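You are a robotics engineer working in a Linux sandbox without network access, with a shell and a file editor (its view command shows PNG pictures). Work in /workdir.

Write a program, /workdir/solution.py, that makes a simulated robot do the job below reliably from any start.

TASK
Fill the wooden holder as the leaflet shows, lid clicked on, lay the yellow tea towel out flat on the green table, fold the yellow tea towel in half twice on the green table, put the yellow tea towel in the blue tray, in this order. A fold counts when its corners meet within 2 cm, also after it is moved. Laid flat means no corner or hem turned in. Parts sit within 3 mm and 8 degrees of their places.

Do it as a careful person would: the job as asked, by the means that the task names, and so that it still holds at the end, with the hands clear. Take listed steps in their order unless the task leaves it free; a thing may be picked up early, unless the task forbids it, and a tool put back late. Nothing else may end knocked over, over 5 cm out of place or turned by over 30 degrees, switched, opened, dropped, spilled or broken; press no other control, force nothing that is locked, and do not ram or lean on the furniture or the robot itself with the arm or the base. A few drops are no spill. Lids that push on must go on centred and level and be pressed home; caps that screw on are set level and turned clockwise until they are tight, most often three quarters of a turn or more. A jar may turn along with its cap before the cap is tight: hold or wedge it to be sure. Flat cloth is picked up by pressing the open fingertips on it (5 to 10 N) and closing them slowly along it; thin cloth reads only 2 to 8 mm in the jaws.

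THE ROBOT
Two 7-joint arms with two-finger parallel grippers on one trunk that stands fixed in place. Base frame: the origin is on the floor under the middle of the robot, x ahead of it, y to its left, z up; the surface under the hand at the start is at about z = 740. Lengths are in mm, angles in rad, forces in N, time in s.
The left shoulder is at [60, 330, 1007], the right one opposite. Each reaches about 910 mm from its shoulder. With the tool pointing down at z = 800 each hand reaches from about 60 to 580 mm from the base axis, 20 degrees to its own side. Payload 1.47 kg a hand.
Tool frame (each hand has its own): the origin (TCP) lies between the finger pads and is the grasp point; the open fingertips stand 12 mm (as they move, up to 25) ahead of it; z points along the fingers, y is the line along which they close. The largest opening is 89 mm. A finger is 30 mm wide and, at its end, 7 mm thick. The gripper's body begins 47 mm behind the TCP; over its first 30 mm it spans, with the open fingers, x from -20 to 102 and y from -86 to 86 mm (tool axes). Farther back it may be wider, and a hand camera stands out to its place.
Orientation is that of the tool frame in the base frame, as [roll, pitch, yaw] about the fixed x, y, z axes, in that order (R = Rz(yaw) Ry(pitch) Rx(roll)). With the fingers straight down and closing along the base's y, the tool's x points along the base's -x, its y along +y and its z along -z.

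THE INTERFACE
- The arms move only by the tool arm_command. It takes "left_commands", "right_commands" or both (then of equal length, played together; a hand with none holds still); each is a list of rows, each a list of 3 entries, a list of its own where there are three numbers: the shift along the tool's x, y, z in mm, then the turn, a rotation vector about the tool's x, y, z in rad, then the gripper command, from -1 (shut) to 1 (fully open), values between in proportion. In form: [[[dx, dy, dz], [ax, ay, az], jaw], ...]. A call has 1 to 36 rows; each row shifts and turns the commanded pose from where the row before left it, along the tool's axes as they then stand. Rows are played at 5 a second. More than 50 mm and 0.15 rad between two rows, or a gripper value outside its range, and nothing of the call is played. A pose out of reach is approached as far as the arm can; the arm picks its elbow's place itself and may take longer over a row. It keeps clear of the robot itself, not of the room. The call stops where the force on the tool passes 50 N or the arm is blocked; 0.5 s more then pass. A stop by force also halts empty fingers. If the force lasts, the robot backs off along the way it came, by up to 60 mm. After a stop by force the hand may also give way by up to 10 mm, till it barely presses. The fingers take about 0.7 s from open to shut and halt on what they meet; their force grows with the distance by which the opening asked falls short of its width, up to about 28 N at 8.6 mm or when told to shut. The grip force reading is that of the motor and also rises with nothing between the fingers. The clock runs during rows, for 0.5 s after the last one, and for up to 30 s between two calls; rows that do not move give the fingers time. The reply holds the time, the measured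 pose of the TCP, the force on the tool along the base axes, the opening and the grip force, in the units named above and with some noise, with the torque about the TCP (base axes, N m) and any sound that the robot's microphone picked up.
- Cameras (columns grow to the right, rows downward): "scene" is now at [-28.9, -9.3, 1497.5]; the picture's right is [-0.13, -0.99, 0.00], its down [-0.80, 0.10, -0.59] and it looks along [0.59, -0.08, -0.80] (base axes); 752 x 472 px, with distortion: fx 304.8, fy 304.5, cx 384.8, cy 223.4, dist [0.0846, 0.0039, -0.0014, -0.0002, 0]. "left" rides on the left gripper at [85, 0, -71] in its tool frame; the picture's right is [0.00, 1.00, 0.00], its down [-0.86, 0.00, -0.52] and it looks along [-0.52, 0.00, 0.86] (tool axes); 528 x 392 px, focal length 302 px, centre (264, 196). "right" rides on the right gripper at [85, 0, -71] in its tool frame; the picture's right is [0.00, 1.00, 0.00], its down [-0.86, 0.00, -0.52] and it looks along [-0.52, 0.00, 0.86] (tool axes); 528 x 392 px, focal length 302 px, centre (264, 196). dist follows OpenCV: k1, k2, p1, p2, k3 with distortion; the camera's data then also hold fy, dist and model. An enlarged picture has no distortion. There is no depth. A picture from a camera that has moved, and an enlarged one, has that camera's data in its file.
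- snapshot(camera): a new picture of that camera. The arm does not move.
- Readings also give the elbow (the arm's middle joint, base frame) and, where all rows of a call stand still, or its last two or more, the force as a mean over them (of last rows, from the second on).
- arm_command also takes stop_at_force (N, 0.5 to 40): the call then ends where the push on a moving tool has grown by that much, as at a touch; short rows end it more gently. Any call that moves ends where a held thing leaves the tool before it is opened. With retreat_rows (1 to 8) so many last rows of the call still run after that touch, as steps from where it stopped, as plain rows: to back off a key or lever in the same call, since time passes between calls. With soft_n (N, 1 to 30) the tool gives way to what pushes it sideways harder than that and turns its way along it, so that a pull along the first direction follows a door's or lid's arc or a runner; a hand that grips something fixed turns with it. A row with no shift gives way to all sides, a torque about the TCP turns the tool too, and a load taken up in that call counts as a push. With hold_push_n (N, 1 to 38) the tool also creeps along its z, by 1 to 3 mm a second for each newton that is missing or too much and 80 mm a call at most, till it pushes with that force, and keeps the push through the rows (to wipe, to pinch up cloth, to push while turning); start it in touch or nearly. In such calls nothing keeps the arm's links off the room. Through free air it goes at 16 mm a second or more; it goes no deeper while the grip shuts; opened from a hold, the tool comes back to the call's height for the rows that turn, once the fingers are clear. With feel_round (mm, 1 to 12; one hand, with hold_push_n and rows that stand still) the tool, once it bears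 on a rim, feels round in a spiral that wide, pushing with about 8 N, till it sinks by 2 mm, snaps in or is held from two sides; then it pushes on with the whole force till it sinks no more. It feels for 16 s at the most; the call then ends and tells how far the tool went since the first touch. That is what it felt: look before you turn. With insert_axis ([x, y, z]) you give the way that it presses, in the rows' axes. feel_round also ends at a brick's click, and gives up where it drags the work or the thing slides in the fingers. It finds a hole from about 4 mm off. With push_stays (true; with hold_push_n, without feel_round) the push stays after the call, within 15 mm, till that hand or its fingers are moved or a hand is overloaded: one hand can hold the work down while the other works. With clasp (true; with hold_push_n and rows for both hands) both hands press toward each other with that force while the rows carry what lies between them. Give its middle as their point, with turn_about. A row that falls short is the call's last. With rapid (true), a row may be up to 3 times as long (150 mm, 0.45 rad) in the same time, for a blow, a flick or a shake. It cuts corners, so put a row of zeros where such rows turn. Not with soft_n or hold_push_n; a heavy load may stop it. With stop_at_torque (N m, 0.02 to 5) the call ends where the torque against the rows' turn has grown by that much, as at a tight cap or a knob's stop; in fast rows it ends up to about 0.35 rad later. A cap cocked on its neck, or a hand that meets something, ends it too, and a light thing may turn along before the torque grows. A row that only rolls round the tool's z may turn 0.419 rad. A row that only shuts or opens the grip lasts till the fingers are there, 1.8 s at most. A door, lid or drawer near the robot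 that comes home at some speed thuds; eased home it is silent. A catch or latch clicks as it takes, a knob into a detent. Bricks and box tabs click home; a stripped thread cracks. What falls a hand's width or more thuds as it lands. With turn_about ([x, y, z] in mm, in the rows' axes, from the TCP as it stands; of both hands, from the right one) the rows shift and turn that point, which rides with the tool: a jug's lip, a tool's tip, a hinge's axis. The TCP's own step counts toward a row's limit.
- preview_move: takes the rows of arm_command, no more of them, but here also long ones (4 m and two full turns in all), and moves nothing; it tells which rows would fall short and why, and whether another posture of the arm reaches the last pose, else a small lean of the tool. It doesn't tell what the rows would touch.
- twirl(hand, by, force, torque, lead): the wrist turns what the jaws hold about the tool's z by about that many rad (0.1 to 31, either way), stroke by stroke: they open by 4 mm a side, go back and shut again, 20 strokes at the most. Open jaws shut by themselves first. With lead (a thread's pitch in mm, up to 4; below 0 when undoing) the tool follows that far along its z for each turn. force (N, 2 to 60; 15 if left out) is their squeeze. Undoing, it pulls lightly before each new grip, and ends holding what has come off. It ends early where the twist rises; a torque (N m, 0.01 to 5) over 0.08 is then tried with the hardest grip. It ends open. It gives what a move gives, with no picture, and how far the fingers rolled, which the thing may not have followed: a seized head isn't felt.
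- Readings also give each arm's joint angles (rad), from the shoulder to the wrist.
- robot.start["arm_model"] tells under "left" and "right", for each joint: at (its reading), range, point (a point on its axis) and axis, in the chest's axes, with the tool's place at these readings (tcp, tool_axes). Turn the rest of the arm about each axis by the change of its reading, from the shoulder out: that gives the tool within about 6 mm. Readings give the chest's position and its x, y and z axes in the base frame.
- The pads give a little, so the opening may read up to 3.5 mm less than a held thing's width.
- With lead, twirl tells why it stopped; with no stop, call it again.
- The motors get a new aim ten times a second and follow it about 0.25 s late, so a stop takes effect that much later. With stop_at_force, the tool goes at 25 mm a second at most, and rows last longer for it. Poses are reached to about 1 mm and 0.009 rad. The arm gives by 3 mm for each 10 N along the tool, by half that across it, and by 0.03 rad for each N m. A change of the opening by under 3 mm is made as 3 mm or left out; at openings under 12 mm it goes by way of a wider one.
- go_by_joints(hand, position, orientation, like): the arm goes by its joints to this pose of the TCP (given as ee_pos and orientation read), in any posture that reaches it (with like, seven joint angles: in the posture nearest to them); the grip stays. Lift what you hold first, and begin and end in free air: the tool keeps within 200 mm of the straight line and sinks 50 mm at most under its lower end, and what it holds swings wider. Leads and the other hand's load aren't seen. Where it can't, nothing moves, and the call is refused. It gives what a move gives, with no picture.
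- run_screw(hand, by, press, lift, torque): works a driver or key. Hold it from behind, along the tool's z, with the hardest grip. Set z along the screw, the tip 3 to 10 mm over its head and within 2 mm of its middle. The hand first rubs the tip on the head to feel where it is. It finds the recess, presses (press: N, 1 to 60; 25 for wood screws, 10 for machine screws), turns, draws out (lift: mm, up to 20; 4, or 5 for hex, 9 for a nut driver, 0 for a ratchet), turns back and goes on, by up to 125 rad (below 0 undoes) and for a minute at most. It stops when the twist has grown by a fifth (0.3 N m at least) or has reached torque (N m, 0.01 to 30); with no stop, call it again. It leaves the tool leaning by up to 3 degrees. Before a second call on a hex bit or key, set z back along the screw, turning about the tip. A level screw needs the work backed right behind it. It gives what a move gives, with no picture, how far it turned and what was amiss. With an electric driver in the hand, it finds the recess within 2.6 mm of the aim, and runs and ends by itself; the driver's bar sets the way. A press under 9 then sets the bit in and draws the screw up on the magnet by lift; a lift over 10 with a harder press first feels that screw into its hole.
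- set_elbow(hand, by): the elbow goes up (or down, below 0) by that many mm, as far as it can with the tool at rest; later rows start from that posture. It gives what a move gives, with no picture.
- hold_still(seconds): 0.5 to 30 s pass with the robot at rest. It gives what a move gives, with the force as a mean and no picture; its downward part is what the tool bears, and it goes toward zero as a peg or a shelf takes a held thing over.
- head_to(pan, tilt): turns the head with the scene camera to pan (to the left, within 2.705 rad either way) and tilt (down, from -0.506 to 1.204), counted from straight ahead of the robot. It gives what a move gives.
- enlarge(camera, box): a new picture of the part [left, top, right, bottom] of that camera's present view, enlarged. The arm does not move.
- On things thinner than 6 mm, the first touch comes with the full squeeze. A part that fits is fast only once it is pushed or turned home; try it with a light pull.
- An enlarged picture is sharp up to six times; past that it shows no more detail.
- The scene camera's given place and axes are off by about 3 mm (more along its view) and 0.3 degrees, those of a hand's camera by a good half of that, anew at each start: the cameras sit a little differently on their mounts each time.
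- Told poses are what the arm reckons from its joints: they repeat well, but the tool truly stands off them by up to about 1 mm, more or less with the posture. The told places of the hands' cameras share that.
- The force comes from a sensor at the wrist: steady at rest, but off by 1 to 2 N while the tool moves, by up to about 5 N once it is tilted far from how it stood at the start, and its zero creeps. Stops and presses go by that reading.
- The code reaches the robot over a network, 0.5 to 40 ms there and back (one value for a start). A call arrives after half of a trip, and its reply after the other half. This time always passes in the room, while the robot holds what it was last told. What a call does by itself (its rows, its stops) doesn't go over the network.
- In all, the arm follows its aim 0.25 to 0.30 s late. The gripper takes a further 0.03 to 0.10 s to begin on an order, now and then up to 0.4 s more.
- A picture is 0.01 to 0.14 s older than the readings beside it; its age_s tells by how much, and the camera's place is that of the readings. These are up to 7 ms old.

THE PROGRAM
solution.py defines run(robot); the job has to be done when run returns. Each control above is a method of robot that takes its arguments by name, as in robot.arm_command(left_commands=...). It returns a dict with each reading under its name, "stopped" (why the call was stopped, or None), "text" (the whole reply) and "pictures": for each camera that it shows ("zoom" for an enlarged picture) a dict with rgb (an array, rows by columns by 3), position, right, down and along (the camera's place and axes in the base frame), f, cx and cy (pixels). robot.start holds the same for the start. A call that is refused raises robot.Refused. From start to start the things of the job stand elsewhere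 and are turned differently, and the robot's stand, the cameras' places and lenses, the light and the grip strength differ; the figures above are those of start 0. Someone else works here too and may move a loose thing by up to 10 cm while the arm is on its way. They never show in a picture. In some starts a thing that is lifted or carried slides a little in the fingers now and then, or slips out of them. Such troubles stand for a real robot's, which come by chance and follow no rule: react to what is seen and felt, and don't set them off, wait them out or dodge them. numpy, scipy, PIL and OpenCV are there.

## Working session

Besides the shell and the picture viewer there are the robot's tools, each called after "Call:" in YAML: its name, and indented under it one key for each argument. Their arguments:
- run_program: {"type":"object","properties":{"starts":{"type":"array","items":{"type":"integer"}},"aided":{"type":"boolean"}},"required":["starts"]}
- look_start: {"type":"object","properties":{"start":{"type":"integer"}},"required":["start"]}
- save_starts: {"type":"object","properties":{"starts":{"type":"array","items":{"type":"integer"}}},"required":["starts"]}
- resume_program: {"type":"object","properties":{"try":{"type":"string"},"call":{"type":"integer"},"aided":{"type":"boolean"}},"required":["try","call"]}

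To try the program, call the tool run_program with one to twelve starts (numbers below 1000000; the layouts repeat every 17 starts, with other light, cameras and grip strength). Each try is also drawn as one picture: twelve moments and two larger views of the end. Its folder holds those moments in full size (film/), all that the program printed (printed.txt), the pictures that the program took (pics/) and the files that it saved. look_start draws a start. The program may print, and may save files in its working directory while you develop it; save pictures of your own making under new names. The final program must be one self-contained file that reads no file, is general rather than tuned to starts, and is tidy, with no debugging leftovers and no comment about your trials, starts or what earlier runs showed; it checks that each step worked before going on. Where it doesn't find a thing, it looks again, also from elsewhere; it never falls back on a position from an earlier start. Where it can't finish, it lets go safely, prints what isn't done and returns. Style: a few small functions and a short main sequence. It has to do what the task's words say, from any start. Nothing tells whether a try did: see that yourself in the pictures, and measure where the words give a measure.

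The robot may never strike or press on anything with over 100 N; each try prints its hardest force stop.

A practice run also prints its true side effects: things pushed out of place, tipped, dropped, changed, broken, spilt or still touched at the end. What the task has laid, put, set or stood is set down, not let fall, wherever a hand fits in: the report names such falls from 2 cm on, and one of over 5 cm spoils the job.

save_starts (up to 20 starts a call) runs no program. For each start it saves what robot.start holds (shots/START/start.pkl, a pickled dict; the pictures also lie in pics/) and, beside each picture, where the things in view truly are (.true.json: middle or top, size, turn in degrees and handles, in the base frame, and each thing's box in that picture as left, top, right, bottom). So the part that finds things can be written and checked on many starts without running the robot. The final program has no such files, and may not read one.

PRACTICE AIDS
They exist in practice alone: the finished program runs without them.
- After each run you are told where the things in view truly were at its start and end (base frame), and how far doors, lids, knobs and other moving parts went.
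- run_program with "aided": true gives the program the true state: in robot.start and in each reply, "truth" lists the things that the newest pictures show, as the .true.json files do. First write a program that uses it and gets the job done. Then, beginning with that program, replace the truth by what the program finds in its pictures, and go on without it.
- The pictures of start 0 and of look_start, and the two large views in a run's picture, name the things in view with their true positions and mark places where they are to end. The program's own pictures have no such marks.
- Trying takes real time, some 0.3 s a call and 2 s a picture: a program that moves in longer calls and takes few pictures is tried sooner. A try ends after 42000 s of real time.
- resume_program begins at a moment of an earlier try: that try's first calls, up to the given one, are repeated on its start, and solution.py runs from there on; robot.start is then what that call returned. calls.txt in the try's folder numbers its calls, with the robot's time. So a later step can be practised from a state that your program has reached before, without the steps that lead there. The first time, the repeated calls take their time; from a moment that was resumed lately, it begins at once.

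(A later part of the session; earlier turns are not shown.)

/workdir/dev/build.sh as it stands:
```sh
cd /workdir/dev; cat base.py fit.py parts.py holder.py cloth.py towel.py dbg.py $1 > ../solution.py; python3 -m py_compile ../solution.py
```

View /workdir/view/m.png

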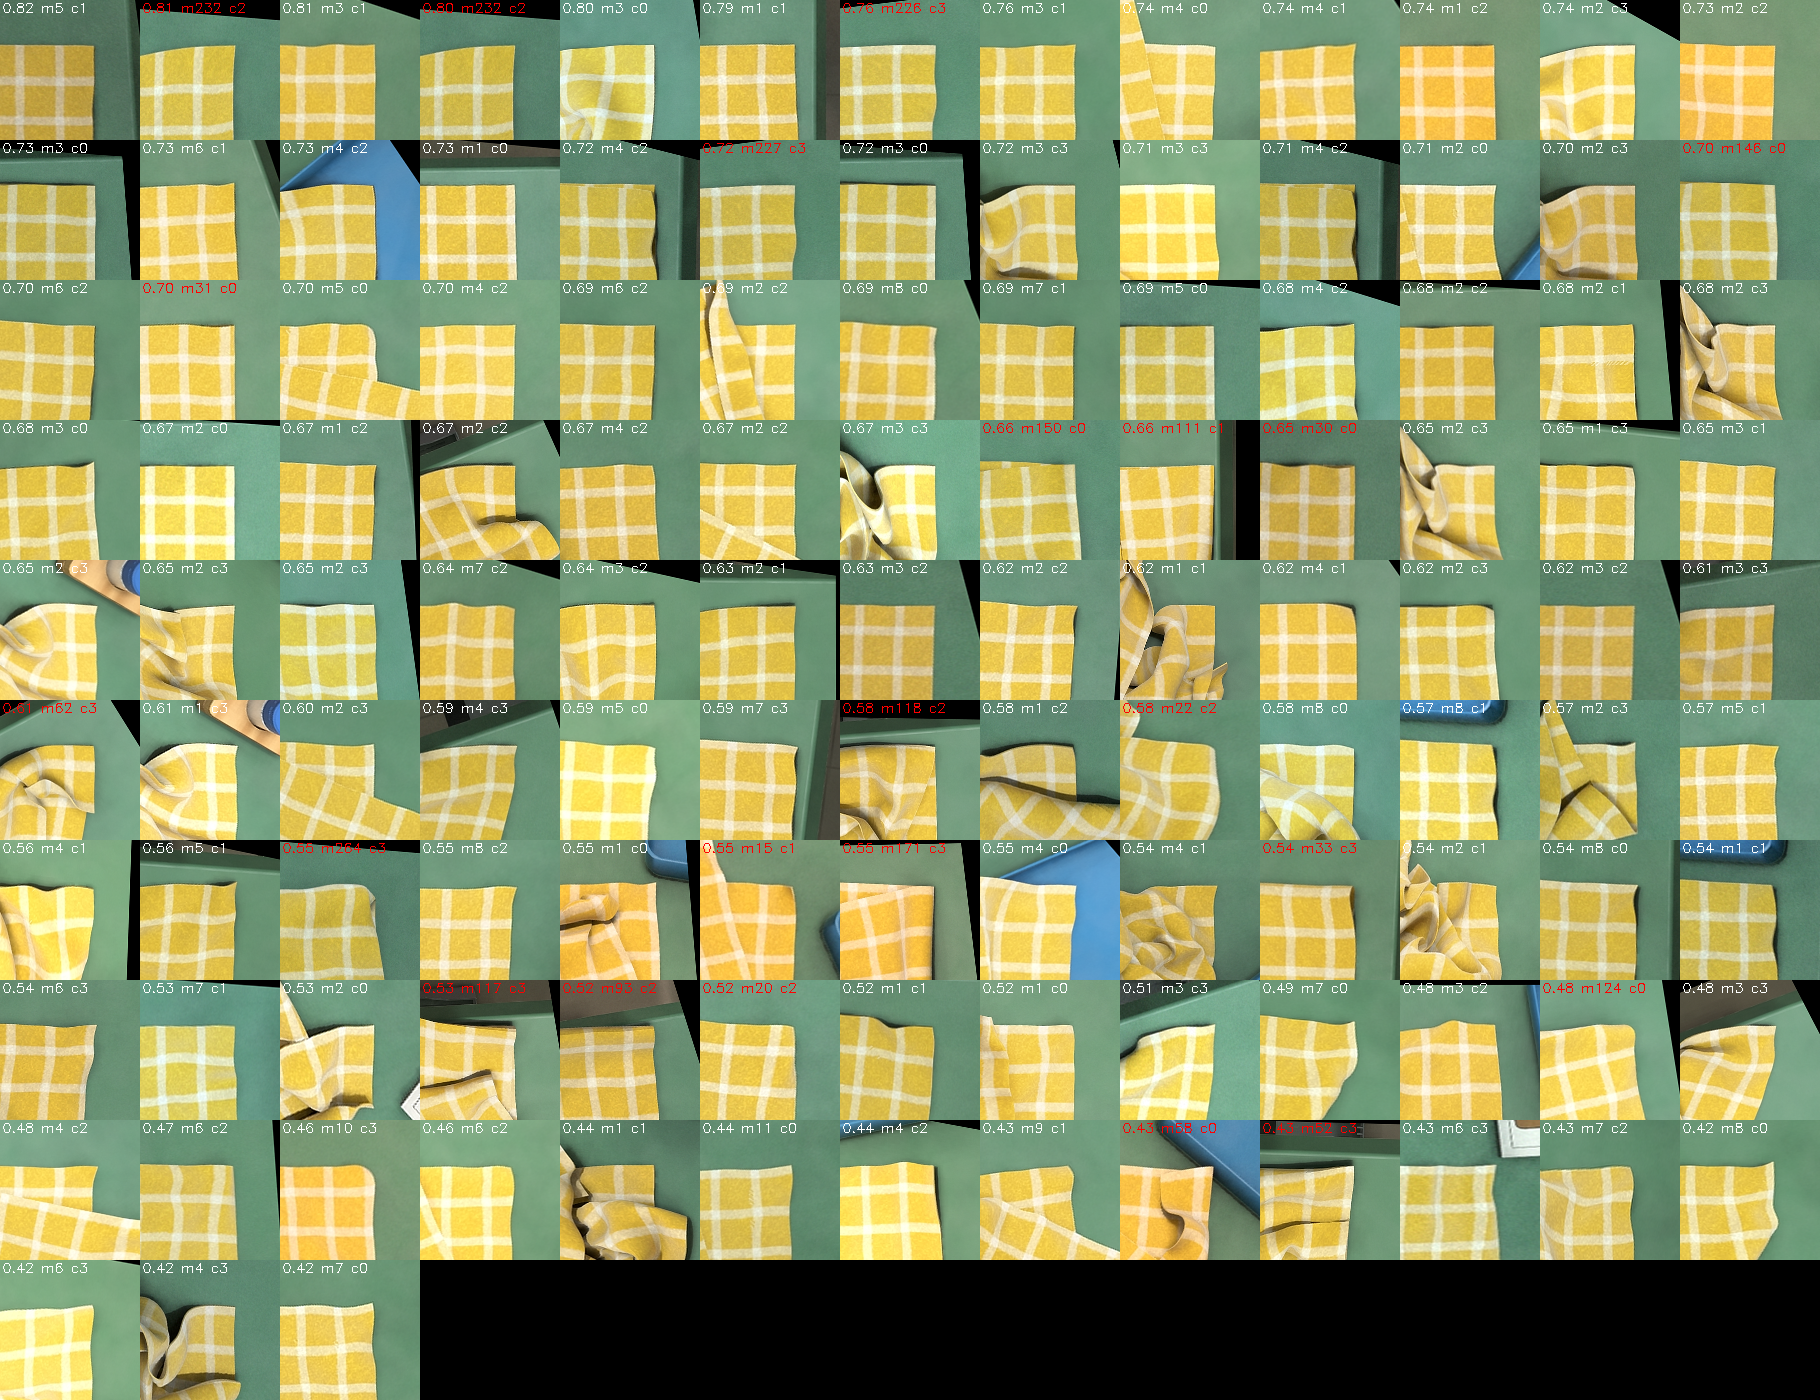

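```bash
cd /workdir/dev; cat e6.py var.sh mock.py /tmp/t1.py; grep -n "NOT THERE" -B3 ../runs/026_start17/notes.txt | head -12; grep -n "LOST" -B8 -A6 ../runs/026_start25/notes.txt | cut -c1-260; grep -h "stopped" ../runs/026_start{20,31}/notes.txt | cut -c1-300
```

```text
def run(robot):
    robot = Tap(robot); rig = Rig(robot)
    rig.park('right'); rig.park('left')
    view = rig.view('scene'); table = find_table(view)
    th = robot.truth['wooden holder']
    holder = pose(th['centre'][:2], TABLE, np.radians(th['yaw']))
    t = Towel(rig, table, holder)
    try:
        c = t.observe()
        if c.is_folded(0): t.halve(c); c = t.observe('fold1')
        if c.is_folded(1): t.quarter(c); c = t.observe('fold2')
        t.put_away(c); t.observe('tray')
    except (Trouble, Lost) as e:
        note('TROUBLE', e); print(e)
    note('real', time.time()-robot.t0)
sh /workdir/dev/build.sh $1; echo "V.update($2)" >> /workdir/solution.py
"""Kinematic stand-in that only catches exceptions."""
import os, sys, pickle, numpy as np
from scipy.spatial.transform import Rotation as R
os.makedirs('/tmp/mock',exist_ok=True); os.chdir('/tmp/mock')
for f in ('notes.txt','log.pkl'):
    if os.path.exists(f): os.remove(f)
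exec(open('/workdir/solution.py').read())
def loadlog(run):
    out=[]
    with open(f'/workdir/runs/{run}/log.pkl','rb') as f:
        while True:
            try: out.append(pickle.load(f))
            except EOFError: return out
class Mock:
    Refused=Exception
    def __init__(s,pics):
        s.st=pickle.load(open('/workdir/shots/8/start.pkl','rb')); s.st['stopped']=None; s.st['text']=''; s.start=dict(s.st); s.pics=pics; s.k=0
    def pic(s):
        d=s.pics[min(s.k,len(s.pics)-1)]
        p=dict(rgb=d['rgb'],position=d['eye'],right=d['axes'][0],down=d['axes'][1],along=d['axes'][2],f=d['focal'][0],cx=d['centre'][0]+.5,cy=d['centre'][1]+.5)
        if d['k1']: p['dist']=[d['k1']]
        return dict(s.st,pictures={k:p for k in('scene','left','right','zoom')})
    def snapshot(s,camera): return s.pic()
    def enlarge(s,camera,box): return s.pic()
    def go_by_joints(s,hand,position,orientation,like=None):
        s.st[hand+'_ee_pos']=position; s.st[hand+'_orientation']=orientation; s.st[hand+'_joint angles']=[0]*7; s.k+=0; return dict(s.st)
    def arm_command(s,**kw):
        for h in('left','right'):
            rows=kw.get(h+'_commands')
            if not rows: continue
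            assert len(rows)<=36
            if kw.get('stop_at_force')==3: rows=rows[:1]
            p=np.array(s.st[h+'_ee_pos']); r=R.from_euler('xyz',s.st[h+'_orientation'])
            for d,a,j in rows:
                assert np.linalg.norm(d)<=50 and np.linalg.norm(a)<=.15,(d,a)
                p=p+r.apply(d); r=r*R.from_rotvec(a)
            s.st[h+'_ee_pos']=p.tolist(); s.st[h+'_orientation']=r.as_euler('xyz').tolist(); s.st[h+'_grip_width']=max(2.5,(j+1)*44.5)
        return dict(s.st)
exec(open('/workdir/dev/mock.py').read())
L=loadlog('010_start9')
H=[d for d in L if d['tag']=='compare'][-1]['holder']
m=Tap(Mock([d for d in L if d['tag']=='peek laid'][-1:])); rig=Rig(m)
table=(np.array([425.,-690]),np.array([1105.,490])); t=Towel(rig,table,H); t.observe(); print(t.find_tray())
for n in (271,297,324):
    m._r.pics=[d for d in L if d['n']==n]
    c=Cloth(rig.view('scene'),*table); pair=t.choose_pair(c,0); print(n,{h:k.xy for h,k in pair.items()},c.is_folded(0),c.lengths(),c.area, hem_side(pair['left'],pair['right']))
t.open_out(c,0); t.pinch_corner('left',pair['left']); t.pinch_corner('right',pair['right']); t.sweep([[400,0,300,1.57,300]],0); t.put_down()
t.halve(c); t.find_tray=lambda:(np.array([600,-450.]),0.1)
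c.tips=lambda o=c.tips(): (o-[450,-170])*[.5,1]+[450,-100]
Cloth.middle_of=lambda s,side: side.xy
rig.width=lambda h: 8
t.quarter(c); t.put_away(c)
print(open('notes.txt').read()[-1500:])
119-[348 528s] STAGE None
120-[348 528s] place [ 615.53 -115.  ] 0.0 25.0
121-[350 532s] pinch left [365.98 131.39] 0.06 [-2.54  9.17] 0.11
122:[350 532s] NOT THERE
--
124-[353 533s] STAGE None
125-[353 533s] place [ 615.53 -115.  ] 0.0 25.0
126-[355 537s] pinch left [365.16 131.59] 0.06 [-1.76  9.7 ] 0.11
127:[355 537s] NOT THERE
--
129-[358 539s] STAGE None
130-[358 539s] place [ 615.53 -115.  ] 0.0 25.0
118-[366 521s] OBSERVE area 75 [475.  14. 432. 251.] [0.74, 0.19, 0.17, 0.09, 0.09] [[364, 186, 753], [557, 103, 748], [283, -238, 753], [506, -30, 747]] open 0.54 top 785.0 sides [210. 437. 305. 259.] diag [432. 142.]
119-[366 521s] STAGE None
120-[366 521s] place [507.35   0.  ] 0.0 19.0
121-[368 526s] pinch left [339.24 227.06] 0.19 [-9.51  7.36] 0.19
122-[372 541s] PINCHED left 56.0 0 8 ok [2.3] 9.0 [6.8] [3.3] [-1.39  0.    0.  ]
123-[375 548s] pinch right [559.61 100.63] 0.74 [-27.94  20.58] 0.63
124-[379 557s] PINCHED right 56.0 0 8 ok [2.5] 3.6 [2.4] [2.4] [0.34 0.   0.  ]
125-[383 565s]   stretched 173.83 1.0 [[333, 100, 1165], [368, -101, 1179], [336, -126, 779], [270, 36, 760]] open 0.09 top 1179.0 sides [205. 402. 176. 415.] diag [447. 452.]
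126:[386 570s] LOST [3.3, 0.0] stopped in row 10 (right hand): the held thing left the tool; the commanded pose is now the measured one
127-[387 572s] place [507.35   0.  ] 0.0 19.0
128-[389 580s]    release at [array([67.67, 74.52, 83.12])]
129-[393 588s] TROUBLE the towel is nowhere to be seen
130-[393 588s] real 2244.39
[23 32s] down [-0.88 -0.21] [-0.63 -0.28  1.04] [0.2 0.1 0.3] 58.0 stopped in row 11 (left hand): the force on the tool changed
[41 52s] down [-0.88 -0.2 ] [-0.58  0.36  0.41] [-0.1 -0.4  0.5] 48.8 stopped in row 11 (left hand): the force on the tool changed
[59 73s] down [-0.88 -0.21] [-1.22 -0.01  0.12] [ 0.2 -0.1 -0.5] 40.4 stopped in row 11 (left hand): the force on the tool changed
[77 102s] down [-0.87 -0.21] [-0.48 -0.1   0.29] [0.1 0.1 0.4] 31.2 stopped in row 12 (left hand): the force on the tool changed
[95 125s] down [-0.9  -0.04] [-0.49  0.27  0.1 ] [ 0.2 -0.3  0.3] 14.0 stopped in row 10 (left hand): the force on the tool changed
[113 148s] down [-0.89 -0.11] [-1.06 -0.61  0.1 ] [-0.2 -0.1  0.4] 14.0 stopped in row 10 (left hand): the force on the tool changed
[131 171s] down [-0.9  -0.08] [-0.22 -0.61  0.  ] [ 0.1 -0.4  0.1] 14.0 stopped in row 10 (left hand): the force on the tool changed
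[149 195s] down [-0.89  0.16] [0.08 0.13 0.2 ] [ 0.2 -0.3  0.2] 13.6 stopped in row 10 (left hand): the force on the tool changed
[167 216s] down [-0.9  -0.04] [-0.71 -0.03  5.68] [ 0.4 -0.5 -0.7] 39.2 stopped in row 6 (left hand): the force on the tool changed 
[170 219s] down [0.1 0. ] [0.11 0.21 6.89] [ 0.1 -0.7 -0.4] 39.2 stopped in row 5 (left hand): the force on the tool changed 
[173 223s] down [-0.44  0.85] [-0.49  0.71  6.39] [-0.3 -0.7 -0.4] 39.2 stopped in row 6 (left hand): the force on the tool changed 
[176 227s] down [-1.44  0.81] [-1.31  1.23  0.09] [ 0.2 -0.5 -0.1] 39.2 stopped in row 10 (left hand): the force on the tool changed
[194 249s] down [-0.9  -0.04] [-0.62  0.41  1.8 ] [ 0.3 -0.6  0.3] 40.0 stopped in row 9 (left hand): the force on the tool changed 
[316 503s] stopped stopped in row 8 (left hand): the force on the tool passed its limit at 65 N (the readings are from after the stop) (hand on the other arm); the commanded pose is now the measured one
[520 929s] stopped stopped in row 5 (left hand): the arm was blocked (arm near the robot's body); the commanded pose is now the measured one
[23 36s] down [-0.88 -0.19] [-0.24 -0.16  0.68] [-0.3  0.   0.6] 58.4 stopped in row 12 (left hand): the force on the tool changed
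[41 59s] down [-0.88 -0.19] [-1.02 -0.5   0.39] [0.1 0.6 0.4] 48.4 stopped in row 11 (left hand): the force on the tool changed
[59 82s] down [-0.88 -0.19] [-1.05 -0.56  1.14] [-0.1 -0.3  0.4] 39.6 stopped in row 11 (left hand): the force on the tool changed
[77 102s] down [-0.88 -0.19] [-0.57  0.24  0.97] [0.2 0.1 1.1] 31.2 stopped in row 12 (left hand): the force on the tool changed
[95 125s] down [-0.86  0.25] [-0.31  0.34 -0.  ] [-0.1 -0.3  0.7] 14.0 stopped in row 10 (left hand): the force on the tool changed
[113 148s] down [-0.88  0.2 ] [-0.53  0.18 -0.1 ] [-0.1 -0.5  0.3] 13.6 stopped in row 10 (left hand): the force on the tool changed
[131 169s] down [-0.9  -0.09] [-0.61  0.58  7.16] [ 0.1 -0.5  0.3] 14.0 stopped in row 5 (left hand): the force on the tool changed 
[134 173s] down [0.1  0.01] [-0.16 -0.01  2.04] [0.  0.  0.5] 14.0 stopped in row 10 (left hand): the force on the tool changed
[152 194s] down [-0.9  0. ] [-0.82 -0.27 -0.1 ] [-0.4 -0.1  0.5] 14.0 stopped in row 10 (left hand): the force on the tool changed
[170 214s] down [-0.9  0. ] [-1.47  0.08  0.19] [-0.1 -0.7  0. ] 40.0 stopped in row 10 (left hand): the force on the tool changed
[188 234s] down [-0.9  0. ] [-0.24 -0.02  1.41] [-0.2 -0.2  1.1] 39.6 stopped in row 8 (left hand): the force on the tool changed 
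[341 544s] LOST [3.2, 0.0] stopped in row 24 (left hand): the force on the tool changed by as much as was asked; the commanded pose now lies on the row's line, as far along as the tool got
[368 599s] stopped stopped in row 6 (left hand): the force on the tool passed its limit at 52 N (the readings are from after the stop) (hand on the other arm); the commanded pose is now the measured one
```

```bash
cd /workdir/runs/026_start25; sed -n '384,392p' calls.txt | cut -c1-400; ls; python3 - <<'E'
import re
t=open('printed.txt').read(); print(t[-600:])
E
```

```text
384 565.9 s arm_command
385 567.0 s arm_command
386 569.5 s arm_command
387 572.4 s go_by_joints
388 575.6 s arm_command
389 579.9 s arm_command
390 581.5 s arm_command
391 582.4 s arm_command
392 587.9 s go_by_joints
calls.txt
film
film.png
log.pkl
notes.txt
pics
printed.txt
solution.py
the towel is nowhere to be seen
```

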